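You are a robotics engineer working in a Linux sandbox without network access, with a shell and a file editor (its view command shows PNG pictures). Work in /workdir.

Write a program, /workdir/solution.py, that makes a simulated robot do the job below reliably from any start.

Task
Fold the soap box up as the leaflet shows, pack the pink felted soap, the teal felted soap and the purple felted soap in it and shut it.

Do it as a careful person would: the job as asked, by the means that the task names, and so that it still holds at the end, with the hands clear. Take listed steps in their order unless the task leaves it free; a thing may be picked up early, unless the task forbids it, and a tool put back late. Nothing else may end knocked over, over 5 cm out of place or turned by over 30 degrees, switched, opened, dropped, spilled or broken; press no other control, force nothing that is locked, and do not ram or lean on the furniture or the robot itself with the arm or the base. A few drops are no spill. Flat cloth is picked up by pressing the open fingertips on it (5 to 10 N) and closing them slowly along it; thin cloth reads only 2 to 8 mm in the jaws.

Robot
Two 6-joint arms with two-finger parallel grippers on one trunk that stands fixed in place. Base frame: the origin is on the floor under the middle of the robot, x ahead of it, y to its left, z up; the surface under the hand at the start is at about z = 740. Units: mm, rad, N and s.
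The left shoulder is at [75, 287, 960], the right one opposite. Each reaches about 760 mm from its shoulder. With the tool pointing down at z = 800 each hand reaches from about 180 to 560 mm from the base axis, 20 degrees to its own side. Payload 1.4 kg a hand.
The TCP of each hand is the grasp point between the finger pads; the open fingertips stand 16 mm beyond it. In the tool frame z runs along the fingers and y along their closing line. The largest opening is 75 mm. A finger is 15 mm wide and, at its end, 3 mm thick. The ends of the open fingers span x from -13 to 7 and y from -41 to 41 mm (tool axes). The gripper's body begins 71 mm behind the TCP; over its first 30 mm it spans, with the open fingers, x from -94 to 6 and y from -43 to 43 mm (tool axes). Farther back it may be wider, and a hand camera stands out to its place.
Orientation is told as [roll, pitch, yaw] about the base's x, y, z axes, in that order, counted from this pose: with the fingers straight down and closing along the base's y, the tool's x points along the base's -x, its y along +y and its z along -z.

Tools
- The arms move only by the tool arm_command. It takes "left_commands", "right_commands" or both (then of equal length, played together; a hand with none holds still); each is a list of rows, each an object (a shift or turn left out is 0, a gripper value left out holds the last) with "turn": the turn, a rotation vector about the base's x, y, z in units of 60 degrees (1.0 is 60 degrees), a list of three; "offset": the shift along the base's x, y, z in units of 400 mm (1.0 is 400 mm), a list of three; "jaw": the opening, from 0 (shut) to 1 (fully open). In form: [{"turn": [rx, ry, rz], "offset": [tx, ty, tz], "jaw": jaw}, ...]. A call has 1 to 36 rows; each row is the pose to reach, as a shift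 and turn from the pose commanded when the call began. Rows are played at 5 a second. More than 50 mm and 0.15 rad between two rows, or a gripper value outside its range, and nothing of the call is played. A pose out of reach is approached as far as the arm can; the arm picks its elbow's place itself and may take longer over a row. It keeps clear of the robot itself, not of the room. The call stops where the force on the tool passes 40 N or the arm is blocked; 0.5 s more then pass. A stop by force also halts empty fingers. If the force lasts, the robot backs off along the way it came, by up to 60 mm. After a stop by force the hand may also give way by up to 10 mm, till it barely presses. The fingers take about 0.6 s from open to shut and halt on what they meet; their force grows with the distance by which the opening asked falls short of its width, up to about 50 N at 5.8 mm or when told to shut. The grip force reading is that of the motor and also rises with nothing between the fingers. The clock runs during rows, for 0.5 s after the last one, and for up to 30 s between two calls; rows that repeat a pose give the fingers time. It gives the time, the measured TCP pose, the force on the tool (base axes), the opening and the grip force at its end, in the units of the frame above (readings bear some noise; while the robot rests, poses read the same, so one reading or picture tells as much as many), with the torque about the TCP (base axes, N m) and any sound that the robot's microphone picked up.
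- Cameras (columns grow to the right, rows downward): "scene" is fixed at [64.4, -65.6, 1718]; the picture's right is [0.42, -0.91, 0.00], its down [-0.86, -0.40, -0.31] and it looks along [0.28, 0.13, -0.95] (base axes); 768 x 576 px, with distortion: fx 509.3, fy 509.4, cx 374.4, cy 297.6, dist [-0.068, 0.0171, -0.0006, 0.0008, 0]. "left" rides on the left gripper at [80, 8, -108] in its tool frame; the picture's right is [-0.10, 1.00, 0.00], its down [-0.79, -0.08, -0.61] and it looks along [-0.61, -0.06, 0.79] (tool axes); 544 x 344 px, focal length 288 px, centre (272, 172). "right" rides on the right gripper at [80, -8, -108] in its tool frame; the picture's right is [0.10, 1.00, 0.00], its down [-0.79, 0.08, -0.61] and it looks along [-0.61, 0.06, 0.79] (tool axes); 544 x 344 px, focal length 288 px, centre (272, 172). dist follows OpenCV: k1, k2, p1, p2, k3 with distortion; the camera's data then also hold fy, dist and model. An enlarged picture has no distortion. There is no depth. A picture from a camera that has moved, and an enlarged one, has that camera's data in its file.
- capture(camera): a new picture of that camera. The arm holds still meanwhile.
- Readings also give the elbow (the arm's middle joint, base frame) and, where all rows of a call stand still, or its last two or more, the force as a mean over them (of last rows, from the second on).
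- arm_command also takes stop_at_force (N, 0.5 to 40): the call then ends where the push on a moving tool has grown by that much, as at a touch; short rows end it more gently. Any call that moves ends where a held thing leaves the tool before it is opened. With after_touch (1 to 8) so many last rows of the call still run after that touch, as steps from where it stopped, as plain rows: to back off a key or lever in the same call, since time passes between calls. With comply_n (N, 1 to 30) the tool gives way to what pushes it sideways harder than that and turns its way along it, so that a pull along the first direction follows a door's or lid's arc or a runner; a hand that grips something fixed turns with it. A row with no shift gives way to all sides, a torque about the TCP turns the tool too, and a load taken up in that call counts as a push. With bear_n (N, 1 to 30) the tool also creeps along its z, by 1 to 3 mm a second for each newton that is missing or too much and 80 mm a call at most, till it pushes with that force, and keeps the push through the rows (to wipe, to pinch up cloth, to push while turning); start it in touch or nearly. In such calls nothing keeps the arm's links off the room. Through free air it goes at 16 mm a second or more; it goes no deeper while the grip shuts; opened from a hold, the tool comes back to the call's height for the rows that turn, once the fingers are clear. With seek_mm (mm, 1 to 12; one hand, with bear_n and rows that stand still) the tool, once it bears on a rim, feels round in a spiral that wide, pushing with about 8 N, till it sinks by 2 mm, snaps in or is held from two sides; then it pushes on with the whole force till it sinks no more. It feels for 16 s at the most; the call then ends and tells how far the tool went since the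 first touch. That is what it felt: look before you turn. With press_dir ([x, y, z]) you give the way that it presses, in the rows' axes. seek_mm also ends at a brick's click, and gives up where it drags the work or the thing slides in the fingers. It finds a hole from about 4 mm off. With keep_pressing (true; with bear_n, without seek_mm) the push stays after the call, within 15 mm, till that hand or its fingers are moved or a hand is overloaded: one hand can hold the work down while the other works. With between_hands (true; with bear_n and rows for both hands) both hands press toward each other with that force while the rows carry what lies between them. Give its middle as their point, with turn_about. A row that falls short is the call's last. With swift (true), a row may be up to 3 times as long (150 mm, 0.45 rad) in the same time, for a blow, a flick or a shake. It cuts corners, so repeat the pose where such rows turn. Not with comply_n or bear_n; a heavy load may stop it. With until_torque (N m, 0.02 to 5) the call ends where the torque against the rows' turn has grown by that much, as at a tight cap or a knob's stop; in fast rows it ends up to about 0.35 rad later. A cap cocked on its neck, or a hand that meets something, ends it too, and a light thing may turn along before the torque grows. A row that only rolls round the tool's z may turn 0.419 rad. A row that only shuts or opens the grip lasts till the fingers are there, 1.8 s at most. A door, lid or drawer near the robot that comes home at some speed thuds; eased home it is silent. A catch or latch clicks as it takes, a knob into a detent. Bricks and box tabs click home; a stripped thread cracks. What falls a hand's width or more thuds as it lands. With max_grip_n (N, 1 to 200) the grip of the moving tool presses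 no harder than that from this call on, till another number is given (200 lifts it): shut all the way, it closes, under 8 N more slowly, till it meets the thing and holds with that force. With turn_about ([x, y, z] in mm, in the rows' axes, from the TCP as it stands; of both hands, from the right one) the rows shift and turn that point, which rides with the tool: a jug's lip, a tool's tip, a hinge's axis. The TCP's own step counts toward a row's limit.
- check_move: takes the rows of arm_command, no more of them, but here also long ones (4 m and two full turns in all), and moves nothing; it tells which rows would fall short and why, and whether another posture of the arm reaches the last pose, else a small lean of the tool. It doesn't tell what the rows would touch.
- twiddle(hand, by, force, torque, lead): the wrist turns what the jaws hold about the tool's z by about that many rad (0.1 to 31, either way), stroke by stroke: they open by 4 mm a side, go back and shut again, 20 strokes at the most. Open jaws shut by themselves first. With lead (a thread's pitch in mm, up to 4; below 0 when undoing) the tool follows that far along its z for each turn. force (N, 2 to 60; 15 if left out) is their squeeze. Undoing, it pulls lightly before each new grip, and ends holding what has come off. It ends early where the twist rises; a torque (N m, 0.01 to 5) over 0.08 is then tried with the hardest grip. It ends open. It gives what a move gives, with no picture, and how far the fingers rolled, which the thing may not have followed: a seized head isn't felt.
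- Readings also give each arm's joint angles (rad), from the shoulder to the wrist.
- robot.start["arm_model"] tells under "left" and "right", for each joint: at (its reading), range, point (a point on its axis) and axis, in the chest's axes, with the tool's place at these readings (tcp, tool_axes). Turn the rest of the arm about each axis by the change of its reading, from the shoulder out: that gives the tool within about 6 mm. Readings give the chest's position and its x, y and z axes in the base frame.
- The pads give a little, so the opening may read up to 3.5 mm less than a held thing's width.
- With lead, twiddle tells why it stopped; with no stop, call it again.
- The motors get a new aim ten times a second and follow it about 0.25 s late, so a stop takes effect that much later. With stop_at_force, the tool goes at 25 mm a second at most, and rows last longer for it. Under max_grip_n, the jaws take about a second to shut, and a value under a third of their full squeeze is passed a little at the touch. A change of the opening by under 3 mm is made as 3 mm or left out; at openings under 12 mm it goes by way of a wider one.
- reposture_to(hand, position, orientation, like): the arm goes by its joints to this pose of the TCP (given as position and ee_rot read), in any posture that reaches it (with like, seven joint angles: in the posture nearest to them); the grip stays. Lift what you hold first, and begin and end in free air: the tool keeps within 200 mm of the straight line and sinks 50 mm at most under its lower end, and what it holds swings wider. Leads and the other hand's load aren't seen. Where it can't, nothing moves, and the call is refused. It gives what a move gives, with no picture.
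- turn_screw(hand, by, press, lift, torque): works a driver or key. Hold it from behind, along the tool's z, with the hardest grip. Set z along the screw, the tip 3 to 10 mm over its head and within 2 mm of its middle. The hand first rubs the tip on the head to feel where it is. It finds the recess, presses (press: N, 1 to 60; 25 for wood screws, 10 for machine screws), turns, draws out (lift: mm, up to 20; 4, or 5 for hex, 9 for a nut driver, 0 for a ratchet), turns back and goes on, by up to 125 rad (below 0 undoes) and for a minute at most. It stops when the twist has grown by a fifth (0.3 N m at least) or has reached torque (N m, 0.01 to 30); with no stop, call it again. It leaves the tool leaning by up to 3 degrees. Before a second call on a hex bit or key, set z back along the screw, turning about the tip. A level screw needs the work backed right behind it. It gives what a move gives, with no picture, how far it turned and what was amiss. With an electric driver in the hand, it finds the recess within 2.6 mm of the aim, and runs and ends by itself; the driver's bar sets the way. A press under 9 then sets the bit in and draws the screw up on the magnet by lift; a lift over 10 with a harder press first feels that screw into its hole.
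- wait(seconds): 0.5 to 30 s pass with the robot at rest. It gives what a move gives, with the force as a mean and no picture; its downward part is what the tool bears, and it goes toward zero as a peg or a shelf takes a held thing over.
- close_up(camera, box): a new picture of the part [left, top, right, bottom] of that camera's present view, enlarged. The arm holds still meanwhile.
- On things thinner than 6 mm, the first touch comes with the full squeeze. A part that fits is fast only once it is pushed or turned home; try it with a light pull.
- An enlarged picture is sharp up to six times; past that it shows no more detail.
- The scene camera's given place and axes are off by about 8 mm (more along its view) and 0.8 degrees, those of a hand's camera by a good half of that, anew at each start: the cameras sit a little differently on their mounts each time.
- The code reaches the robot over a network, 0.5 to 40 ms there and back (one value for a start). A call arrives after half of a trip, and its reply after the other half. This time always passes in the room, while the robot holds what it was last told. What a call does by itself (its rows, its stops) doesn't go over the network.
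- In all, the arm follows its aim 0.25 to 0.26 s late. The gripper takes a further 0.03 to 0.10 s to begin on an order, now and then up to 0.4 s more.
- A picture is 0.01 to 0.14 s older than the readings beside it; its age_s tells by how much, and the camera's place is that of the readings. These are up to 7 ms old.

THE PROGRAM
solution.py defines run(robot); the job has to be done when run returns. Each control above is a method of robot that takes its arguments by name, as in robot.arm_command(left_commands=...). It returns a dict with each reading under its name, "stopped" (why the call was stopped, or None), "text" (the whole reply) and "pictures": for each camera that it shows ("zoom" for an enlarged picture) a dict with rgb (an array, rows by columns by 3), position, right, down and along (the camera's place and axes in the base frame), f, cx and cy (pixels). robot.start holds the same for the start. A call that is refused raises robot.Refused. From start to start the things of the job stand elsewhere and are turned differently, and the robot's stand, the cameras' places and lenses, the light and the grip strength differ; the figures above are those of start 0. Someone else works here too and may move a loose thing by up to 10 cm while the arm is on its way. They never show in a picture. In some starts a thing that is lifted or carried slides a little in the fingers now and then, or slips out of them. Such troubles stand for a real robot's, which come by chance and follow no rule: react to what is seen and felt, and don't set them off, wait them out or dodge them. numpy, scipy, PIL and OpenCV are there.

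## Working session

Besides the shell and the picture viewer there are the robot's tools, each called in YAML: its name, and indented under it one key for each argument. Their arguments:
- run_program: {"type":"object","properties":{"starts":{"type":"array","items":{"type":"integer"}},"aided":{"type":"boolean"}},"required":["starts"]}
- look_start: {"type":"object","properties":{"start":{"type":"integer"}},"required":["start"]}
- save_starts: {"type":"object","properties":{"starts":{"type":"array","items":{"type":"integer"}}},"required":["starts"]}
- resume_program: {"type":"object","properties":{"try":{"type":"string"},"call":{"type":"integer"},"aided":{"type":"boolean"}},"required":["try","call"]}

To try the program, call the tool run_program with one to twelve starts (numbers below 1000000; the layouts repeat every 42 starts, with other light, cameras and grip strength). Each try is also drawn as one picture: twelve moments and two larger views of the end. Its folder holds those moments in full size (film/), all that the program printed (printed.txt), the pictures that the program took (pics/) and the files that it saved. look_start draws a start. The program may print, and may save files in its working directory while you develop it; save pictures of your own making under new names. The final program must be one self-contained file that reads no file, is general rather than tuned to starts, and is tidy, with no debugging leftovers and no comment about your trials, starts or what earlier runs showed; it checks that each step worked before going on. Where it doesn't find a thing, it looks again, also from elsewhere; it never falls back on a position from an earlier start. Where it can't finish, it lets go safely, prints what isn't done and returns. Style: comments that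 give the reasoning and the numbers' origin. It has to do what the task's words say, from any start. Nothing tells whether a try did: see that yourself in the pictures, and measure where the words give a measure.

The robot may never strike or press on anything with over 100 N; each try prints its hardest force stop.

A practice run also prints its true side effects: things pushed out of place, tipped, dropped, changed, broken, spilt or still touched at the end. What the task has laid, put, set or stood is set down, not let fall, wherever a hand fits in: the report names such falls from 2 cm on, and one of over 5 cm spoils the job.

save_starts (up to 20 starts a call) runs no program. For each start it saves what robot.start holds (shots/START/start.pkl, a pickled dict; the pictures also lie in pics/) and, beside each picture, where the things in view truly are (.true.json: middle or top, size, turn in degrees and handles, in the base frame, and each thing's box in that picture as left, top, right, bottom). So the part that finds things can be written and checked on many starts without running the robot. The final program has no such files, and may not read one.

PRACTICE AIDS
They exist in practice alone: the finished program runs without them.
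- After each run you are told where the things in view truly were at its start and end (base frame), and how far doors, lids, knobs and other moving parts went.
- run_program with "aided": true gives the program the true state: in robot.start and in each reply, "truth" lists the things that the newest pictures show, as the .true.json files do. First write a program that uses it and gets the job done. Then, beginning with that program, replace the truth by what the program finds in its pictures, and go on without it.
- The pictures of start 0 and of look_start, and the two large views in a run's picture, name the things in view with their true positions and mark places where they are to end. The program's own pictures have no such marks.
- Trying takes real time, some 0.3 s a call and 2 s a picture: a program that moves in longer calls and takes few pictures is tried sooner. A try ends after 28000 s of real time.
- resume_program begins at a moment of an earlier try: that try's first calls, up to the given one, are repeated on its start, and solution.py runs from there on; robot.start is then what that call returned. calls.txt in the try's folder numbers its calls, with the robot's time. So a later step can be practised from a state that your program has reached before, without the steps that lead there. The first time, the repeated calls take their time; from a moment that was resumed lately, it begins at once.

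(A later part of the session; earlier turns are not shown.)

```bash
cd /workdir && cat cfg.json && wc -l src/* && grep -n "def " src/h_run.py src/g_pack.py src/f_fold.py
```

```text
{"attempts":6,"473":{"attempts":6,"code":"b.py"},"432":{"attempts":6,"code":"b.py"}}
   259 src/a_geom.py
   467 src/b_see.py
   150 src/c_find.py
   393 src/d_move.py
   201 src/e_plan.py
   710 src/f_fold.py
   443 src/g_pack.py
   153 src/h_run.py
  2776 total
src/h_run.py:8:def locate_box(rig):
src/h_run.py:10:    def fit(box):
src/h_run.py:32:def calibrate(rig, hand):
src/h_run.py:67:def find_fixtures(rig, view, margin=0):
src/h_run.py:75:def survey(rig):
src/h_run.py:100:def back_off(rig):
src/h_run.py:115:def persist(rig, step, *arguments):
src/h_run.py:143:def run(robot):
src/g_pack.py:12:    def __init__(self, hand, flip, lean, rolls, turned):
src/g_pack.py:15:    def pose(self, xy, yaw, roll, z):
src/g_pack.py:19:    def take(self, spot, up=0):
src/g_pack.py:22:    def put(self, box, seat, up=0):
src/g_pack.py:26:def plan_grasp(box, fixtures, spot, seat, hands=HANDS, misses=0):
src/g_pack.py:31:    def poses(grasp):
src/g_pack.py:45:def grasp_for(rig, colour, spot, seat):
src/g_pack.py:49:def locate_soaps(rig):
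src/g_pack.py:69:def look_at_soap(rig, hand, colour, spot):
src/g_pack.py:76:def draw_nearer(rig, colour, spot):
src/g_pack.py:81:    def poses(site, at=spot):
src/g_pack.py:100:def set_down(rig, hand, pose):
src/g_pack.py:112:def move_soap(rig, colour, spot, seat):
src/g_pack.py:154:def next_place(rig, colour, spots, seat):
src/g_pack.py:158:    def margin(start, end):
src/g_pack.py:161:    def stops():
src/g_pack.py:183:def pack(rig):
src/g_pack.py:185:    def margin(colour, seat):
src/g_pack.py:217:def lever(hinge, box, angle, force=0, bent=0):
src/g_pack.py:233:def behind(hinge, box, outside, up, press=0):
src/g_pack.py:238:def on_lid(hinge, box, rise, back, roll, opening, force=(0, 0)):
src/g_pack.py:244:def tucking(hinge, box, rise, force=3):
src/g_pack.py:249:def plan_lever(box, fixtures, bent=0):
src/g_pack.py:250:    def poses(hinge):
src/g_pack.py:258:def plan_tuck(box, fixtures, back):
src/g_pack.py:259:    def poses(hinge):
src/g_pack.py:267:def room_to_finish(box, fixtures):
src/g_pack.py:276:def back_up(rig):
src/g_pack.py:278:    def poses(hinge):
src/g_pack.py:288:def swing_lid(rig, hinge, bent):
src/g_pack.py:319:def check_lid(rig):
src/g_pack.py:330:def lay_lid_back(rig):
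src/g_pack.py:332:    def poses(site):
src/g_pack.py:352:def tuck_flap(rig, hinge, back):
src/g_pack.py:384:def press_home(rig, hinge, box):
src/g_pack.py:394:def lid_offset(rig):
src/g_pack.py:411:def shut(rig):
src/f_fold.py:5:def hover(rig, hand, pose, mm=20):
src/f_fold.py:15:def look_again(rig, hand, place, unsure):
src/f_fold.py:24:def draw_out(rig, hand, opening=None, back=30, up=25):
src/f_fold.py:34:def hold_down(rig, hand, way, press=18):
src/f_fold.py:45:def pinch(rig, hand):
src/f_fold.py:51:def clamp(rig, hand, way):
src/f_fold.py:59:def between(low, high):
src/f_fold.py:65:def overhang(box):
src/f_fold.py:77:def part_way(a, b, f):
src/f_fold.py:81:def drag(rig, target, side):
src/f_fold.py:83:    def poses(way):
src/f_fold.py:100:def slide(rig, target):
src/f_fold.py:102:    def poses(way):
src/f_fold.py:118:def best_place(rig, margin, top, yaws):
src/f_fold.py:140:def make_room(rig, margin):
src/f_fold.py:142:    def spare(box, fixtures):
src/f_fold.py:172:def prise(rig, hand, hinge):
src/f_fold.py:205:def stand_up(rig, hand, hinge):
src/f_fold.py:218:def bend(rig, hand, hinge, height, roll):
src/f_fold.py:220:    def at(angle, press=2.5):
src/f_fold.py:228:def overbend(rig, hand, hinge):
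src/f_fold.py:233:def flattening(hinge, box, goal):
src/f_fold.py:249:def flatten(rig, hand, hinge, goal):
src/f_fold.py:271:def plan_stroke(box, fixtures, name, stroke, plain=False, futile=Counter()):
src/f_fold.py:276:    def poses(hinge):
src/f_fold.py:292:def work_panel(rig, name, stroke, *arguments):
src/f_fold.py:313:def prise_up(rig, name, angle):
src/f_fold.py:323:def fold_upright(rig, name):
src/f_fold.py:338:def fold_sides(rig):
src/f_fold.py:340:    def comfort(side, box, fixtures):
src/f_fold.py:355:    def __init__(self, name, tilt, away, spin):
src/f_fold.py:359:    def way(self, angle):
src/f_fold.py:362:    def at(self, box, offset, force=np.zeros(3)):
src/f_fold.py:365:    def behind(self, box, angle, force=0, clear=0):
src/f_fold.py:371:    def above(self, box, angle):
src/f_fold.py:375:def plan_ear(box, fixtures, name):
src/f_fold.py:378:    def poses(sweep):
src/f_fold.py:393:def fold_ear(rig, name):
src/f_fold.py:441:def carry_front(hinge, box, depth, count=20):
src/f_fold.py:447:def on_front(hinge, box, height, roll, opening, force=(0, 0), outside=1.4):
src/f_fold.py:455:    def __init__(self, u, tilt, away, twist):
src/f_fold.py:459:    def pose(self, box, press=0, up=0):
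src/f_fold.py:469:def plan_front(box, fixtures):
src/f_fold.py:470:    def poses(hinge):
src/f_fold.py:479:def raise_front(rig, hinge):
src/f_fold.py:488:def roll_front(rig, hinge):
src/f_fold.py:496:    def stand(height, roll, opening, push, short=0):
src/f_fold.py:538:def lock_front(rig, ridge):
src/f_fold.py:544:    def at(press, up=0):
src/f_fold.py:585:def fold_front(rig):
src/f_fold.py:624:def by_flap(hinge, box, depth, back, lid, roll, force=0):
src/f_fold.py:630:def lid_arc(hinge, box, depth, end, force, count):
src/f_fold.py:636:def plan_lift(box, fixtures, ends, bent, floor=CARD):
src/f_fold.py:638:    def poses(site):
src/f_fold.py:647:def plan_back(box, fixtures):
src/f_fold.py:651:def fold_back(rig):
src/f_fold.py:674:def plan_flap(box, fixtures, floor=CARD):
src/f_fold.py:679:def lid_height(box):
src/f_fold.py:683:def fold_flap(rig, floor=CARD):
```

```bash
cd /workdir && cat src/h_run.py
```

```text
# ---------------------------------------------------------------- the job

ATTEMPTS = 10


def locate_box(rig):
    """Looks for the box where it was, then on all the bench, in each of the shapes that it may have by now."""
    def fit(box):
        rig.belief.put(box)
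        views = [rig.overview()]
        box = rig.belief.followed(views, rig.unsure, 25).box
        found, total = agreement(box, views)
        return (found - 10) / (total + 1), box

    rig.park()
    last = rig.box
    fits = [(0.5, last), fit(last)]
    if fits[1][0] < 0.75:
        view = rig.look("scene")
        shapes = [last] + [last.changed(dict(zip(names, np.atleast_1d(state))))
                           for names, states in rig.unsure.items() for state in states[::len(states) // 12 + 1]]
        for shape in shapes:
            spot = find_box(view, shape, 45)
            fits.append(fit(Box(spot.xy, spot.yaw, shape.angles)))
            log('find_box', *spot, fits[-1][0] * 100)  #D
    rig.belief.put(max(fits, key=lambda pair: pair[0])[1])
    rig.observe(mm=25)


def calibrate(rig, hand):
    """Three looks at the blank, each with another roll of the wrist, tell the errors of an arm and its camera."""
    poses, views = viewpoints(rig, hand, rig.box.world([0, 0, 0])), []
    if len(poses) < 10:
        poses = viewpoints(rig, hand, rig.box.world([-80, -80 * SIDE[hand], 0]))
    for share in (0.03, 0.5, 0.97):
        rig.travel(hand, poses[int(share * len(poses))], jaw=75)
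        views.append(rig.look(hand))
    rig.gains[hand], tips = white_balance(views), finger_tips(views)
    if tips is not None:
        rig.belief.learn_mount(views[0], tips)
    for view in views:
        view.balance(rig.gains[hand])
        view.correct(rig.belief.state)
        view.cover(view.arms)
    poor = 0
    for view in views:
        belief, match = rig.belief.calibrated(view)
        log(' calibrate', hand, match * 100, np.degrees(belief.arm_errors(hand)[:6]), belief.arm_errors(hand)[6:9], rig.box.xy, tips is None)  #D
        poor += match < 0.65
        if match > 0.55:
            rig.believe(belief)
            view.correct(belief.state)
            rig.bare |= bare_bench(view)
    if poor > 1:
        raise Mishap("the blank is not where it was")
    # The robot's head and arms may hide the near part of the bench from the scene camera.
    for y in (150, 400) if hand == "left" else (-50,):
        poses = viewpoints(rig, hand, vec(BENCH["edge"] + 110, y, TABLE))
        for pose in poses[len(poses) // 4::len(poses) // 2 + 1]:
            rig.travel(hand, pose)
            rig.bare |= bare_bench(rig.look(hand))
    rig.park(hand)


def find_fixtures(rig, view, margin=0):
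    rig.bare |= bare_bench(view)
    leaflet, BENCH["edge"] = find_leaflet(view), bench_edge(view, bare_bench(view))
    log(' edge', BENCH["edge"], *leaflet)  #D
    if leaflet.quality > 0.6:
        rig.fixtures = leaflet_spheres(leaflet) + [0, 0, 0, margin]


def survey(rig):
    """Finds the blank and the leaflet, and calibrates the arms."""
    rig.believe(Belief())
    rig.park()
    view = rig.look("scene")
    rig.gains["scene"] = white_balance([view])
    view.balance(rig.gains["scene"])
    blank = find_box(view, rig.box)
    if blank.quality < 0.5:
        raise Mishap("the blank is not to be seen")
    rig.belief.put(Box(blank.xy, blank.yaw))
    # An arm that is not yet calibrated may be 25 mm off.
    find_fixtures(rig, view, 15)
    rig.observe(mm=30, deg=6)
    for hand in HANDS:
        calibrate(rig, hand)
    found, total = agreement(rig.box, [rig.overview()])
    if found < 0.55 * total:
        raise Mishap("the blank has been moved")
    view = rig.look("scene")
    find_fixtures(rig, view)
    bench = bench_map(view)
    rig.bare |= bench.drawn(bench.outlines(rig.box), bench.corner, rig.bare.shape) > 0


def back_off(rig):
    """Lets go of the card and takes both hands out of the way, as far as that can be done."""
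    hands = sorted(HANDS, key=lambda hand: hand in rig.holding)
    rig.holding.clear()
    for hand in hands:
        if rig.pose(hand).x[2] < TABLE + 230:
            with contextlib.suppress(Mishap, rig.robot.Refused):
                rig.move(hand, rig.pose(hand))
                # A fold springs open between the fingers, and would ride along in jaws that are less than 60 mm apart.
                draw_out(rig, hand, np.clip(rig.opening(hand) + 16, 60 * (rig.opening(hand) > 1), 75), 45, 20)
    for hand in HANDS * 2:
        with contextlib.suppress(Mishap, rig.robot.Refused):
            rig.park(hand)


def persist(rig, step, *arguments):
    """Does a step; after a mishap it backs off, finds the box again and goes on from what it sees."""
    for rig.attempt in range(ATTEMPTS):
        try:
            if rig.attempt and step is not survey:
                locate_box(rig)
            return step(rig, *arguments)
        except Exception as mishap:
            # A refused call or a fit that breaks down on a poor picture is met in the same way.
            reason = mishap
            if not isinstance(mishap, (Mishap, rig.robot.Refused)): log('CRASH', traceback.format_exc()[-900:])  #D
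            rig.mishaps += 1
            log('MISHAP', rig.robot.n, str(mishap)[:200])  #D
            back_off(rig)
    raise GiveUp(reason)


STEPS = [("finding the blank", survey),
         ("the side walls", fold_sides),
         *((f"the {side} {end} ear", fold_ear, f"{side} {end} ear") for end in ("front", "back") for side in ("far", "near")),
         ("the front wall", fold_front),
         ("the back wall", fold_back),
         *(("the " + wing, fold_upright, wing) for wing in WINGS),
         ("the flap", fold_flap),
         ("packing the soaps", pack),
         ("shutting the lid", shut)]


def run(robot):
    return dev_run(robot, globals())  #D
    rig = Rig(robot)
    for done, (_, *step) in enumerate(STEPS):
        try:
            persist(rig, *step)
        except GiveUp as reason:
            print(f"Stopped because {reason}. Not done: {', '.join(name for name, *_ in STEPS[done:])}.")
            return
    back_off(rig)
    print("The box is folded, packed and shut.")
```

```bash
cd /workdir && cat src/g_pack.py
```

```text
# ---------------------------------------------------------------- packing

# Places (u, v, yaw) that leave room for the fingers between the soaps, and for wings and flap round them.
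SEATS = [(0, 41, 0), (35, -29, 90), (-35, -29, 90)]


class Grasp:
    """Poses across a soap's short side. The hand leans along the soap; the fingers may roll a little across it."""

    def __init__(self, hand, flip, lean, rolls, turned):
        self.hand, self.flip, self.lean, self.rolls, self.turned = hand, flip, lean, rolls, turned

    def pose(self, xy, yaw, roll, z):
        R = turn(EZ, yaw) @ turn(EX, roll) @ turn(EY, self.lean) @ aim(-EZ, EY * self.flip)
        return Pose([*xy, z], R, (0, 0, 10))

    def take(self, spot, up=0):
        return self.pose(spot.xy, spot.yaw, self.rolls[0], spot.z + up)

    def put(self, box, seat, up=0):
        return self.pose(box.world([*seat[:2], 0])[:2], box.yaw + seat[2] + self.turned, self.rolls[1], SOAP_Z + up)


def plan_grasp(box, fixtures, spot, seat, hands=HANDS, misses=0):
    """A grasp that suits where a soap lies and its seat, or the one of them that is given.

    To a hand the soap may prove to lie nearer or farther than to the scene camera, the more so after `misses`.
    """
    def poses(grasp):
        ends = [grasp.put(box, seat)] if seat else []
        if spot:
            slack = 10 + 10 * misses if spot.xy[0] > 330 else -6
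            ends.append(grasp.take(spot).shifted(slack * unit([*(spot.xy - shoulder(grasp.hand)[:2]), 0])))
        return [pose for end in ends for pose in (end, end.shifted(EZ * 80), end.withdrawn(80))]

    options = [(abs(lean) / 6 + (abs(a) + abs(b)) / 3 + 4 * (hand == "left"), hand, Grasp(hand, flip, lean, (a, b), turned))
               for hand, flip, lean, a, b, turned in itertools.product(
                   hands, (1, -1), (0, 10, -10, 15, -15, 20, -20, 26, -26, 34, -34), (0, 8, -8), (0, 8, -8), (0, 180))]
    # The baskets on the bench are 50 mm high, the soaps on their tray 27.
    return choose(options, poses, np.vstack([fixtures, card_spheres(box)]), 62, floor=46 - 5 * misses)


def grasp_for(rig, colour, spot, seat):
    return plan_grasp(rig.box, rig.fixtures, spot, seat, misses=rig.futile[colour] % 4)


def locate_soaps(rig):
    """Looks for the soaps with the scene camera, then with the hands' cameras over the box and the bench."""
    rig.park()
    view, spots = rig.look("scene"), dict.fromkeys(SOAPS, Spot(0, None, 0))
    for x, y in [(330, -200), rig.box.xy, *itertools.product((560, 330), (-100, -380, 250)), (None, None)]:
        spots = {colour: max(spot, spot_soap(view, colour), key=lambda s: s.quality) for colour, spot in spots.items()}
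        if x is None or min(spot.quality for spot in spots.values()) > 0.5:
            break
        hand = "right" if y < 100 else "left"
        if poses := viewpoints(rig, hand, vec(x, y, TABLE)):
            rig.park(OTHER[hand])
            rig.travel(hand, poses[len(poses) // 2])
            view = rig.look(hand)
    log('  spots', *[(round(s.quality * 100), s.xy, round(s.z)) for s in spots.values()])  #D
    for colour, spot in spots.items():
        if spot.quality < 0.36:
            raise Mishap("the " + colour + " soap is not to be seen")
    return spots


def look_at_soap(rig, hand, colour, spot):
    """The soap as the hand's camera has it, with the yaw that is nearest to the expected one."""
    found = find_soap(rig.look(hand), colour, spot.z, spot.xy)
    log('  soap', colour, found.quality * 100, found.xy, found.yaw, 'expected', spot.xy, spot.yaw, [(t['centre'], t['yaw']) for n, t in rig.robot.new.items() if colour in n])  #D
    return found._replace(yaw=spot.yaw + (found.yaw - spot.yaw + 90) % 180 - 90)


def draw_nearer(rig, colour, spot):
    """The shut fingers hook a soap that is too far for a grasp: pressed from above, it would take the tray along."""
    way, out = turn(EZ, spot.yaw) @ EY, vec(*spot.xy - shoulder("right")[:2], 0)
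    way = way * np.sign(way @ out) if abs(way @ unit(out)) > 0.8 else unit(out)

    def poses(site, at=spot):
        R = aim(way * sin(site[0]) - EZ * cos(site[0]), way * site[1])
        behind = Pose(vec(*at.xy, at.z - 1) + way * 38, R)
        # A grasp reaches 550 mm from the shoulder.
        return [behind.shifted(EZ * 60), behind.shifted(EZ * 24), behind, behind.shifted(way * min(525 - way @ out, -40))]

    options = [(tilt / 10, "right", (tilt, flip)) for tilt in (30, 37, 44, 51, 58) for flip in (1, -1)]
    site = feasible(choose(options, poses, rig.fixtures, 0), "the " + colour + " soap").site
    rig.travel("right", poses(site)[0], jaw=0)
    found = look_at_soap(rig, "right", colour, spot)
    if found.quality < 0.3 or np.linalg.norm(found.xy - spot.xy) > 30:
        return
    _, over, behind, end = poses(site, found)
    rig.move("right", over, speed=6)
    rig.settle("right", 1.5)
    rig.move("right", behind, end, speed=6)
    rig.move("right", end.shifted(way * 14 + EZ * 10), end.shifted(way * 14 + EZ * 50))


def set_down(rig, hand, pose):
    """Returns whether the soap was held to the end. Leaving along the fingers keeps it in the hand's picture."""
    rig.move(hand, pose.shifted(EZ * 10))
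    rig.settle(hand, 1.5)
    rig.move(hand, pose.shifted(-EZ), speed=6)
    kept = rig.opening(hand) > 35
    if kept:
        rig.grip(hand, 57)
    rig.move(hand, pose.withdrawn(80), speed=15)
    return kept


def move_soap(rig, colour, spot, seat):
    """Takes a soap to its seat; returns whether it is seen to lie there."""
    plan = grasp_for(rig, colour, spot, seat)
    rig.futile[colour] += 1
    _, hand, grasp, _ = feasible(plan, "the " + colour + " soap")
    rig.park(OTHER[hand])
    rig.travel(hand, grasp.take(spot).withdrawn(80), jaw=66)
    found = look_at_soap(rig, hand, colour, spot)
    if (found.quality < 0.3 or np.linalg.norm(found.xy - spot.xy) > 40 or abs(found.yaw - spot.yaw) > 25
            or ease(hand, [grasp.take(found, up) for up in (0, 80)], rig.fixtures)[0] < -6):
        return False
    rig.move(hand, grasp.take(found, 30))
    rig.settle(hand, 1.5)
    rig.move(hand, grasp.take(found), speed=8)
    # A finger that has landed on the soap stays up to 17 mm high. Felt gives: the gripped soap reads 46 to 48 mm.
    high = rig.pose(hand, (0, 0, 10)).x[2] - found.z
    if high > min(4 + 3 * rig.futile[colour], 15) or not 40 < rig.grip(hand, 0, 30, rows=6) < 56:
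        draw_out(rig, hand, 66, 0, 70)
        return False
    rig.futile[colour] = 0
    try:
        rig.move(hand, grasp.take(found, 80))
        if rig.opening(hand) > 35:
            rig.travel(hand, grasp.put(rig.box, seat, 80), carrying=True)
        if rig.opening(hand) < 35:
            return False
        rig.observe(hand)
        # The soap may have slid in the fingers. The flatter the camera looks, the more a slide down looks like one along.
        pose, here = grasp.put(rig.box, seat), rig.pose(hand, (0, 0, 10)).x
        held = look_at_soap(rig, hand, colour, Spot(0, here[:2], rig.box.yaw + seat[2], here[2]))
        length = turn(EZ, rig.box.yaw + seat[2]) @ EX
        slid = np.clip((held.xy - here[:2]) @ length[:2], -25, 25) * (held.quality > 0.45) * (pose.R[2] @ SIGHT) ** 2
        kept = set_down(rig, hand, pose.shifted(-length * slid))
    except Mishap:
        if 35 < rig.opening(hand) and rig.jaw[hand] == 0:
            rig.travel(hand, grasp.take(found, 80), carrying=True)
            set_down(rig, hand, grasp.take(found))
        raise
    placed = look_at_soap(rig, hand, colour, Spot(0, pose.x[:2], rig.box.yaw + seat[2]))
    return kept and placed.quality > 0.28 and np.linalg.norm(placed.xy - pose.x[:2]) < 13


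def next_place(rig, colour, spots, seat):
    """The seat; or, if no grasp suits both ends of the way, a place at which the grasp can be changed."""
    box, spot = rig.box, spots[colour]

    def margin(start, end):
        return grasp_for(rig, colour, start, end).margin

    def stops():
        if not rig.seated:
            yield from SEATS[:0:-1]
        room = free_bench(rig.look("scene"), box, rig.bare)
        taken = np.vstack([card_points(box)[:, :2], *(other.xy for other in spots.values())])
        places = [vec(x, y) for x, y in itertools.product(range(330, 511, 45), range(-340, 1, 48))]
        places = [xy for xy in places
                  if xy[0] > BENCH["edge"] + 70 and room(xy[None]) > 70 and cdist([xy], taken).min() > 105]
        for xy in sorted(places, key=lambda xy: np.linalg.norm(xy - [400, -130]))[:5]:
            yield from ((*box.local([*xy, 0])[:2], yaw) for yaw in (90, 45, 135, 0))

    best, top = seat, margin(spot, seat)
    for stop in stops() if top < 4 else ():
        there = Spot(1, box.world([*stop[:2], 0])[:2], box.yaw + stop[2])
        if np.linalg.norm(there.xy - spot.xy) > 30 and (first := margin(spot, stop)) > top + 3:
            both = min(first, margin(there, seat)) - 3
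            best, top = (stop, both) if both > top else (best, top)
        if top >= 4:
            break
    return best


def pack(rig):
    """Nearest first, which clears the tray for sliding the farther ones; one that lies askew in the box before all."""
    def margin(colour, seat):
        return grasp_for(rig, colour, spots[colour], seat).margin

    last = None
    for _ in range(14):
        make_room(rig, room_to_finish)
        spots = locate_soaps(rig)
        in_box = {colour: abs(rig.box.local([*spot.xy, 0])[:2]).max() < 70 for colour, spot in spots.items()}
        rig.seated = {colour: seat for colour, seat in rig.seated.items() if in_box[colour]}
        if len(rig.seated) == len(SOAPS):
            return
        last = colour = min((colour for colour in SOAPS if colour not in rig.seated), key=lambda colour: (
            not in_box[colour], colour != last, np.linalg.norm(spots[colour].xy - shoulder("right")[:2])))
        if spots[colour].xy[0] > 500 and margin(colour, None) < 6:
            draw_nearer(rig, colour, spots[colour])
            continue
        free = [seat for seat in SEATS if seat not in rig.seated.values()]
        seat = free[0] if free[0] == SEATS[0] else max(free, key=lambda seat: min(margin(colour, seat), ENOUGH))
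        place = next_place(rig, colour, spots, seat)
        if move_soap(rig, colour, spots[colour], place) and place == seat:
            rig.seated[colour] = seat
    raise Mishap("the soaps will not go in")


# ---------------------------------------------------------------- shutting

SHUT = {"back": 88, "lid": 93, "flap": 87}
# A lid that is let go springs back to anywhere between the table and upright.
LID_ASTRAY = {BACK: [(back, lid) for back in between(0, 90) for lid in (back / 8, back / 2, back)]
              + [(90, lid) for lid in between(12, 60)], ("flap",): between(15, 90)}


def lever(hinge, box, angle, force=0, bent=0):
    """The shut fingers are behind the lid, which has swung by this angle; first the back wall turns, then the lid.

    A lid that an earlier try has left `bent` would give way first and jam its wings on the ears,
    so it is pushed just above its crease. The force is told for the full lever of 180 mm.
    """
    back = np.clip(angle - bent, 0, 90)
    reach = np.interp(angle, [90 + bent, 160], [6, 65]) if bent else np.interp(angle, [125, 160], [140, 65])
    place = vec(0, CARD / 2) + WALL * heading(back) + reach * heading(angle) + 2.5 * heading(angle - 90)
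    roll, lean = (np.interp(angle, [30, 90, 160], keys) for keys in ([-58, -40, -45], [-42, -28, -15]))
    # Near the crease only friction can push across the wall; it bears 35 degrees off the lid's normal.
    way = angle - min(bent, 35) * (65 - reach) / 59
    push = heading(way + 90) * force * 180 / (reach * cos(way - angle) + WALL * cos(way - back))
    return hinge.tip(box, place, roll, 0, 0, push, lean + hinge.lean)


def behind(hinge, box, outside, up, press=0):
    """The shut fingers stand on the table this far behind the back wall, as a stop for the box."""
    return hinge.tip(box, (-outside, up), -18, 0, 0, (0, -press), hinge.lean - 10)


def on_lid(hinge, box, rise, back, roll, opening, force=(0, 0)):
    """One fingertip is on the lid, `back` mm behind the flap; the lid rises to the front by this angle."""
    place = vec(2 * HALF, WALL + CARD / 2) + (LID - back) * heading(rise) + CARD / 2 * heading(rise + 90)
    return hinge.tip(box, place, roll, opening, -1, force)


def tucking(hinge, box, rise, force=3):
    """The other finger meets the flap 18 mm below its crease and bends it in, so that its edge clears the front wall."""
    return on_lid(hinge, box, rise, 52, rise - 25, 50, -force * heading(rise))


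def plan_lever(box, fixtures, bent=0):
    def poses(hinge):
        arc = [lever(hinge, box, max(a, start), 1.2, bent) for a in (8, 30, 60, 90, 125, 160)]
        return [arc[0].pushing().withdrawn(30), *arc, behind(hinge, box, 6, 1.5, 12)]

    start = box.angles["back"] + bent if bent else 0
    return choose(hinges("back", ["left"], leans=(0, 10, -10, 20, -20, 32)), poses, fixtures, 0)


def plan_tuck(box, fixtures, back):
    def poses(hinge):
        return [on_lid(hinge, box, 20, 36, 0, 75).shifted(EZ * 50), tucking(hinge, box, 19), tucking(hinge, box, 9),
                on_lid(hinge, box, 0, 48, -1, 75, (0, -6))]

    other = [arm_spheres("left", pose.joints("left"), 0) for pose in (lever(back, box, 160), behind(back, box, 6, 1.5))]
    return choose(hinges("front", ["right"]), poses, np.vstack([fixtures, *other]), 70)


def room_to_finish(box, fixtures):
    """The margin of a place for all that remains once the wings are up."""
    margin, _, back, _ = plan_lever(box, fixtures)
    if margin < -20:
        return margin
    return min(margin, plan_tuck(box, fixtures, back).margin, plan_flap(box, fixtures).margin,
               *(plan_grasp(box, fixtures, None, seat, ["right"]).margin - 4 for seat in SEATS[1:]))


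def back_up(rig):
    """The right hand's shut fingers stand against the front wall, and answer a push that would slide the box."""
    def poses(hinge):
        return [hinge.tip(rig.box, place, -30) for place in ((-30, 75), (-18, 30), (-3, 30))]

    plan = choose(hinges("front", ["right"]), poses, np.vstack([rig.fixtures, card_spheres(rig.box)]), 0)
    over, *way = poses(feasible(plan, "holding the box").site)
    rig.travel("right", over, jaw=0)
    rig.move("right", *way, speed=8)
    rig.holding["right"] = rig.goal["right"]


def swing_lid(rig, hinge, bent):
    """Pushes the lid over until it is 20 degrees short of shut; the wings go inside the walls on the way."""
    box = rig.box
    R, t = box.placed()["lid"]
    start = box.angles["back"] + bent if bent else max(
        a for a in range(1, 150) if a == 1 or (t - lever(hinge, box, a).x) @ R[:, 2] > 22)
    first = lever(hinge, box, start, 0, bent)
    rig.travel("left", first.withdrawn(30), jaw=0)
    if rig.opening("left") > 1.2:
        raise Mishap("the fingers have caught the card")
    if bent:
        back_up(rig)
        rig.settle("left")
    rig.unsure = dict(LID_ASTRAY)
    # A creased wall resists like a spring at first, and with its full force only 30 degrees farther on.
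    arc = [lever(hinge, box, a, 1.2 * min(1, (a - start) / 30 if bent else 1), bent)
           for a in np.linspace(start, 160, int((160 - start) / 5) + 2)[1:]]
    rig.move("left", first)
    # A finger that has not got under the lid shoves the box instead: after 45 degrees that shows.
    if start < 45:
        rig.move("left", *arc[:9], speed=15)
        if np.linalg.norm(rig.belief.shifted_to_fit([rig.overview()], ~MOVES_WITH["back"], 60, 6).box.xy - box.xy) > 18:
            raise Mishap("the lid does not come up")
        del arc[:9]
    rig.flattened.add("lid")
    rig.move("left", *arc, speed=8 if bent else 15)
    rig.belief.angles |= {"back": 90, "lid": 70}
    if bent:
        draw_out(rig, "right", up=10)


def check_lid(rig):
    rig.unsure = {("lid",): between(30, 80)}
    try:
        rig.observe("right")
    finally:
        rig.unsure = dict(LID_ASTRAY)
    if rig.box.angles["lid"] < 58:
        rig.flattened -= set(WINGS)
        raise Mishap("the wings have caught on the walls")


def lay_lid_back(rig):
    """Takes a lid that stands up by its flap and lays it on the table."""
    def poses(site):
        hinge, less = site
        arc = lid_arc(hinge, rig.box, 14, (back, lid, min(back + lid + flap - 90, 66) - less), 0, 16)[::-1]
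        return [arc[0].withdrawn(50), *arc]

    back, lid, flap = (rig.box.angles[name] for name in BACK + ("flap",))
    options = [(cost + less / 4, hand, (hinge, less))
               for cost, hand, hinge in hinges("flap", ["left"]) for less in (0, 12, 24)]
    over, catch, *arc = poses(feasible(choose(options, poses, rig.fixtures, 60), "the lid").site)
    rig.travel("left", over, jaw=60)
    rig.unsure = dict(LID_ASTRAY)
    rig.move("left", catch)
    pinch(rig, "left")
    rig.move("left", *arc, arc[-1].pushing(-EZ * 3), speed=20)
    rig.wait(6)
    draw_out(rig, "left", 56)
    rig.park()
    rig.observe(mm=25)


def tuck_flap(rig, hinge, back):
    """The right hand takes the lid over and leads the flap in; the left one keeps the box from sliding."""
    box = rig.box
    rig.move("right", on_lid(hinge, box, 19, 36, 0, 75))
    rig.settle("right", 1.5)
    here = rig.pose("left")
    rig.move("left", here, here.shifted(box.R @ [0, 10, 20]), behind(back, box, 20, 75), behind(back, box, 14, 10), speed=15)
    rig.settle("left")
    rig.move("left", *(behind(back, box, 6, 1.5, press) for press in (0, 4, 12)), speed=4)
    truth(rig, f'stop {hinge.felt(rig, "right")} {hinge.felt(rig, "right", 1)}', 'right')  #D
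    keep(rig, 'stop')  #D
    for force in (3, 4, 5):
        rig.move("right", tucking(hinge, box, 19, force), jaw=50, speed=4)
        # The box slides until it meets the stop, and that takes the push away: the hand follows it.
        slid = (rig.pose("right", rig.goal["right"].at).x - rig.goal["right"].x) @ box.R @ EY
        box = Box(box.world([0, np.clip(slid - 2, 0, 14), 0])[:2], box.yaw, box.angles)
        rig.move("right", tucking(hinge, box, 19, force), speed=4)
        truth(rig, f'in {slid:.0f} {hinge.felt(rig, "right")} {hinge.felt(rig, "right", 1)}', 'right')  #D
        rig.move("right", *(tucking(hinge, box, rise, force) for rise in (16, 13, 10, 8)), speed=4)
        truth(rig, f'down {hinge.felt(rig, "right")} {hinge.felt(rig, "right", 1)}', 'right')  #D
        # A flap that stands on the front wall holds the finger up at 80 mm. Let go above 70, it springs out over the wall.
        if (high := hinge.felt(rig, "right")[1]) < 77:
            rise = 8 - np.clip((high - 65) / 2, 0, 4)
            rig.move("right", tucking(hinge, box, rise, force), tucking(hinge, box, rise, 0), speed=4)
            truth(rig, f'lower {hinge.felt(rig, "right")} {hinge.felt(rig, "right", 1)}', 'right')  #D
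            rig.move("right", on_lid(hinge, box, rise - 1, 48, -2, 75), jaw=75, speed=3)
            if press_home(rig, hinge, box):
                return draw_out(rig, "left", back=40)
            rig.move("right", on_lid(hinge, box, 19, 36, 0, 75), speed=4)
    raise Mishap("the flap does not go in")


def press_home(rig, hinge, box):
    """Returns whether the lid has gone down, to 45 mm. A flap that is outside the wall holds it up at 57."""
    rig.move("right", *(on_lid(hinge, box, 0, 48, -1, 75, (0, -press)) for press in (2, 6)), speed=4)
    truth(rig, f'home {hinge.felt(rig, "right")} {hinge.felt(rig, "right", 1)}', 'right')  #D
    rig.wait(3)
    down, rest = hinge.felt(rig, "right")[1] < 52, on_lid(hinge, box, 0, 48, -1, 75)
    rig.move("right", rest, rest.shifted(EZ * 35), speed=2)
    return down


def lid_offset(rig):
    """How far from its place (mm) the white print on the lid's front is seen; None if it is not seen.

    Open or shut, the box has the same outline. A lid that is 8 degrees short shows its print 7 mm aside.
    """
    rig.park()
    view, trial = rig.overview(), rig.belief.copy()
    trial.angles |= SHUT
    box = trial.followed([view], {}).box
    field = Map(view, box.xy, (120, 120), 1, TABLE + 41).search(
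        "paper", [box.yaw], lambda yaw: [rectangle((-79, -20), (79, 20), yaw)], 6)
    log('print', field.quality * 100, box.local([*field.xy, 0])[:2])  #D
    if field.quality > 0.3 and (offset := np.linalg.norm(field.xy - box.world([-2.5, -55, 0])[:2])) < 16:
        rig.belief.put(box)
        return offset


def shut(rig):
    for tries_left in (4, 3, 2, 1, 0):
        offset = lid_offset(rig)
        if offset is not None and offset < 7:
            return
        if not tries_left:
            raise Mishap("the lid does not stay shut")
        if offset is None and rig.box.angles["back"] + rig.box.angles["lid"] > 140:
            rig.belief.angles |= dict.fromkeys(BACK + ("flap",), 50)
            rig.unsure = dict(LID_ASTRAY)
            rig.observe()
        for wing in sorted(set(WINGS) - rig.flattened):
            if lid_height(rig.box) > 90:
                lay_lid_back(rig)
            fold_upright(rig, wing)
        if lid_height(rig.box) < 18:
            fold_flap(rig, SOAP_SIZE[2] + 2)
        if rig.box.angles["back"] < 45:
            make_room(rig, room_to_finish)
        standing = "lid" in rig.flattened and rig.box.angles["back"] + rig.box.angles["lid"] > 60
        bent = np.clip(rig.box.angles["lid"], 15, 55) * standing
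        back = feasible(plan_lever(rig.box, rig.fixtures, bent), "the lid").site
        hinge = feasible(plan_tuck(rig.box, rig.fixtures, back), "the flap").site
        if offset is None:
            swing_lid(rig, back, bent)
        rig.travel("right", on_lid(hinge, rig.box, 20, 36, 0, 75).shifted(EZ * 50), jaw=75)
        if offset is None:
            check_lid(rig)
            tuck_flap(rig, hinge, back)
        else:
            rig.move("right", on_lid(hinge, rig.box, 15, 48, -1, 75))
            press_home(rig, hinge, rig.box)
        rig.belief.angles |= SHUT
```

```bash
cd /workdir && cat lg2.sh tr.sh; ls runs/114_start447; grep -n -i -E "soap|teal|pink|purple|MISHAP" runs/114_start447/log.txt | cut -c1-220 | head -60
```

```text
#!/bin/bash
# lg2.sh RUN fromRegex [width]
cat runs/$1/log.txt | sed -n "/$2/,\$p" | grep -v -e 'feel' -e 'left the tool' -e KEEP | sed "s/{'along'/{a/; s/'flip'/f/; s/'lean'/l/; s/'roll'/r/; s/ !top=90 !inner=90//; s/array//; s/; the commanded.*//; s/'//g" | cut -c1-${3:-150}
#!/bin/bash
awk -v a=$2 -v b=$3 '$1>=a && $1<=b' /workdir/runs/$1/trace.txt | sed -E 's/ +/ /g; s/ goal/ g/; s/ turn/ t/; s/ push/ p/; s/ jaw/ j/; s/\.0 / /g'
calls.txt
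film
film.png
log.txt
pics
printed.txt
raised525.pkl
rolled554.pkl
s0.pkl
s1.pkl
s10.pkl
s11.pkl
s12.pkl
s2.pkl
s3.pkl
s4.pkl
s5.pkl
s6.pkl
s7.pkl
s8.pkl
s9.pkl
solution.py
stop.pkl
trace.txt
v0006.pkl
v0035.pkl
v0039.pkl
v0056.pkl
v0082.pkl
v0107.pkl
v0110.pkl
v0126.pkl
v0128.pkl
v0132.pkl
v0143.pkl
v0146.pkl
v0164.pkl
v0167.pkl
v0171.pkl
v0189.pkl
v0192.pkl
v0195.pkl
v0221.pkl
v0224.pkl
v0251.pkl
v0268.pkl
v0271.pkl
v0288.pkl
v0292.pkl
v0315.pkl
v0317.pkl
v0321.pkl
v0333.pkl
v0336.pkl
v0361.pkl
v0365.pkl
v0389.pkl
v0392.pkl
v0416.pkl
v0419.pkl
v0448.pkl
v0477.pkl
v0503.pkl
v0507.pkl
v0558.pkl
v0600.pkl
v0604.pkl
v0628.pkl
v0655.pkl
v0658.pkl
v0687.pkl
v0690.pkl
v0716.pkl
v0719.pkl
v0745.pkl
v0764.pkl
v0766.pkl
v0770.pkl
v0784.pkl
v0787.pkl
v0804.pkl
v0807.pkl
v0810.pkl
v0832.pkl
v0851.pkl
v0865.pkl
v0868.pkl
v0882.pkl
v0899.pkl
v0902.pkl
v0927.pkl
v0948.pkl
v0983.pkl
v1015.pkl
v1070.pkl
v1098.pkl
276:MISHAP 859 a move was cut short
295:STEP 11 packing the soaps
297:plan the purple soap 8.5 right {'flip': 1, 'lean': -26, 'rolls': (0, 8), 'turned': 0}
298:  soap purple 75.7 [ 468. -244.] 90.0 expected [ 466. -246.] 87.5 [([472.0, -247.0, 755.0], 89.0)]
300:  soap purple 57.2 [395.2 180. ] 2.5 expected [396.2 179. ] 1.2 [([399.0, 177.0, 835.0], 1.0)]
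301:  soap purple 73.1 [394.2 178. ] 2.5 expected [399.2 181. ] 1.2 [([398.0, 176.0, 754.0], 3.0)]
303:plan the teal soap 18.0 right {'flip': 1, 'lean': -26, 'rolls': (0, 0), 'turned': 0}
304:  soap teal 66.8 [ 554. -247.] 85.0 expected [ 557. -250.] 87.5 [([557.0, -249.0, 755.0], 89.0)]
306:  soap teal 53.6 [432.8 115.4] 92.5 expected [433.8 112.4] 91.2 [([437.0, 113.0, 836.0], 94.0)]
307:  soap teal 32.8 [433.4 126.3] 100.0 expected [436.4 110.3] 91.2 [([439.0, 108.0, 754.0], 93.0)]
309:plan the teal soap 17.7 left {'flip': -1, 'lean': 0, 'rolls': (0, 0), 'turned': 0}
310:  soap teal 73.1 [435. 104.] 90.0 expected [435. 109.] 97.5 [([439.0, 108.0, 754.0], 93.0)]
313:plan the teal soap 17.6 left {'flip': -1, 'lean': 0, 'rolls': (0, 0), 'turned': 0}
314:  soap teal 71.9 [434. 102.] 90.0 expected [435. 107.] 92.5 [([438.0, 106.0, 754.0], 88.0)]
316:  soap teal 71.7 [433.3 102. ] 90.0 expected [434.3 108. ] 91.3 [([439.0, 112.0, 834.0], 89.0)]
317:  soap teal 74.2 [436.2 105.2] 92.5 expected [436.2 111.2] 91.3 [([441.0, 118.0, 766.0], 91.0)]
319:plan the pink soap 57.5 right [30, 1]
320:  soap pink 77.9 [ 640. -253.] 87.5 expected [ 637. -247.] 87.5 [([642.0, -252.0, 755.0], 89.0)]
322:plan the pink soap 57.5 right [30, 1]
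323:  soap pink 78.1 [ 607. -252.] 85.0 expected [ 604. -247.] 87.5 [([609.0, -251.0, 755.0], 87.0)]
325:plan the pink soap 13.0 right {'flip': 1, 'lean': -10, 'rolls': (-8, 0), 'turned': 0}
326:  soap pink 78.6 [ 579. -248.] 87.5 expected [ 577. -246.] 87.5 [([582.0, -250.0, 755.0], 87.0)]
328:  soap pink 69.3 [361.3 109.5] 95.0 expected [364.3 108.5] 91.2 [([368.0, 108.0, 835.0], 92.0)]
329:  soap pink 76.9 [366.9 111.2] 90.0 expected [365.9 109.2] 91.2 [([370.0, 107.0, 754.0], 91.0)]
```

```bash
cd /workdir && sed -n 295,335p runs/114_start447/log.txt | cut -c1-260; ls runs/114_start447/pics | tail -40 | tr '\n' ' '; tail -3 runs/114_start447/calls.txt
```

```text
STEP 11 packing the soaps
  spots (75, array([ 637., -250.]), 755) (63, array([ 553., -248.]), 755) (67, array([ 466., -246.]), 755)
plan the purple soap 8.5 right {'flip': 1, 'lean': -26, 'rolls': (0, 8), 'turned': 0}
  soap purple 75.7 [ 468. -244.] 90.0 expected [ 466. -246.] 87.5 [([472.0, -247.0, 755.0], 89.0)]
948   seen 400 140 1   0.87 | (403 139 1) back=13 lid=-1
  soap purple 57.2 [395.2 180. ] 2.5 expected [396.2 179. ] 1.2 [([399.0, 177.0, 835.0], 1.0)]
  soap purple 73.1 [394.2 178. ] 2.5 expected [399.2 181. ] 1.2 [([398.0, 176.0, 754.0], 3.0)]
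  spots (78, array([ 640., -251.]), 755) (60, array([ 557., -250.]), 755) (60, array([395., 175.]), 755)
plan the teal soap 18.0 right {'flip': 1, 'lean': -26, 'rolls': (0, 0), 'turned': 0}
  soap teal 66.8 [ 554. -247.] 85.0 expected [ 557. -250.] 87.5 [([557.0, -249.0, 755.0], 89.0)]
983   seen 401 139 1   0.81 | (404 139 1) 
  soap teal 53.6 [432.8 115.4] 92.5 expected [433.8 112.4] 91.2 [([437.0, 113.0, 836.0], 94.0)]
  soap teal 32.8 [433.4 126.3] 100.0 expected [436.4 110.3] 91.2 [([439.0, 108.0, 754.0], 93.0)]
  spots (70, array([ 637., -247.]), 755) (50, array([435., 109.]), 755) (63, array([398., 175.]), 755)
plan the teal soap 17.7 left {'flip': -1, 'lean': 0, 'rolls': (0, 0), 'turned': 0}
  soap teal 73.1 [435. 104.] 90.0 expected [435. 109.] 97.5 [([439.0, 108.0, 754.0], 93.0)]
  TEXT 1001 ['stopped in row 7 (left hand): the held thing left the tool']
  spots (69, array([ 637., -247.]), 755) (53, array([435., 107.]), 755) (62, array([397., 176.]), 755)
plan the teal soap 17.6 left {'flip': -1, 'lean': 0, 'rolls': (0, 0), 'turned': 0}
  soap teal 71.9 [434. 102.] 90.0 expected [435. 107.] 92.5 [([438.0, 106.0, 754.0], 88.0)]
1015   seen 401 139 1   0.84 | (404 139 1) 
  soap teal 71.7 [433.3 102. ] 90.0 expected [434.3 108. ] 91.3 [([439.0, 112.0, 834.0], 89.0)]
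  soap teal 74.2 [436.2 105.2] 92.5 expected [436.2 111.2] 91.3 [([441.0, 118.0, 766.0], 91.0)]
  spots (69, array([ 637., -247.]), 755) (51, array([439., 109.]), 755) (62, array([397., 176.]), 755)
plan the pink soap 57.5 right [30, 1]
  soap pink 77.9 [ 640. -253.] 87.5 expected [ 637. -247.] 87.5 [([642.0, -252.0, 755.0], 89.0)]
  spots (69, array([ 604., -247.]), 755) (53, array([437., 109.]), 755) (62, array([397., 176.]), 755)
plan the pink soap 57.5 right [30, 1]
  soap pink 78.1 [ 607. -252.] 85.0 expected [ 604. -247.] 87.5 [([609.0, -251.0, 755.0], 87.0)]
  spots (69, array([ 577., -246.]), 755) (51, array([438., 109.]), 755) (62, array([397., 176.]), 755)
plan the pink soap 13.0 right {'flip': 1, 'lean': -10, 'rolls': (-8, 0), 'turned': 0}
  soap pink 78.6 [ 579. -248.] 87.5 expected [ 577. -246.] 87.5 [([582.0, -250.0, 755.0], 87.0)]
1070   seen 400 139 1   0.86 | (404 139 1) 
  soap pink 69.3 [361.3 109.5] 95.0 expected [364.3 108.5] 91.2 [([368.0, 108.0, 835.0], 92.0)]
  soap pink 76.9 [366.9 111.2] 90.0 expected [365.9 109.2] 91.2 [([370.0, 107.0, 754.0], 91.0)]
  spots (68, array([368., 106.]), 755) (53, array([439., 109.]), 755) (64, array([395., 175.]), 755)
KEEP s11 call 1087 cpu 98
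STEP 12 shutting the lid
print 13.4 [-20.4 -20.6]
plan the lid 20.2 left {'along': 0, 'flip': 1, 'lean': 0, 'roll': 35}
plan the flap 17.7 right {'along': 0, 'flip': -1, 'lean': 15, 'roll': 35}
893_left.json 893_left.png 911_zoom.json 911_zoom.png 912_left.json 912_left.png 926_zoom.json 926_zoom.png 927_zoom.json 927_zoom.png 929_zoom.json 929_zoom.png 930_left.json 930_left.png 943_zoom.json 943_zoom.png 944_left.json 944_left.png 956_left.json 956_left.png 961_zoom.json 961_zoom.png 962_left.json 962_left.png 964_zoom.json 964_zoom.png 965_left.json 965_left.png 983_scene.json 983_scene.png 990_zoom.json 990_zoom.png 991_scene.json 991_scene.png 993_right.json 993_right.png 996_left.json 996_left.png 999_right.json 999_right.png 1124 2219.9 s close_up
1125 2225.7 s wait
1126 2225.7 s capture
```

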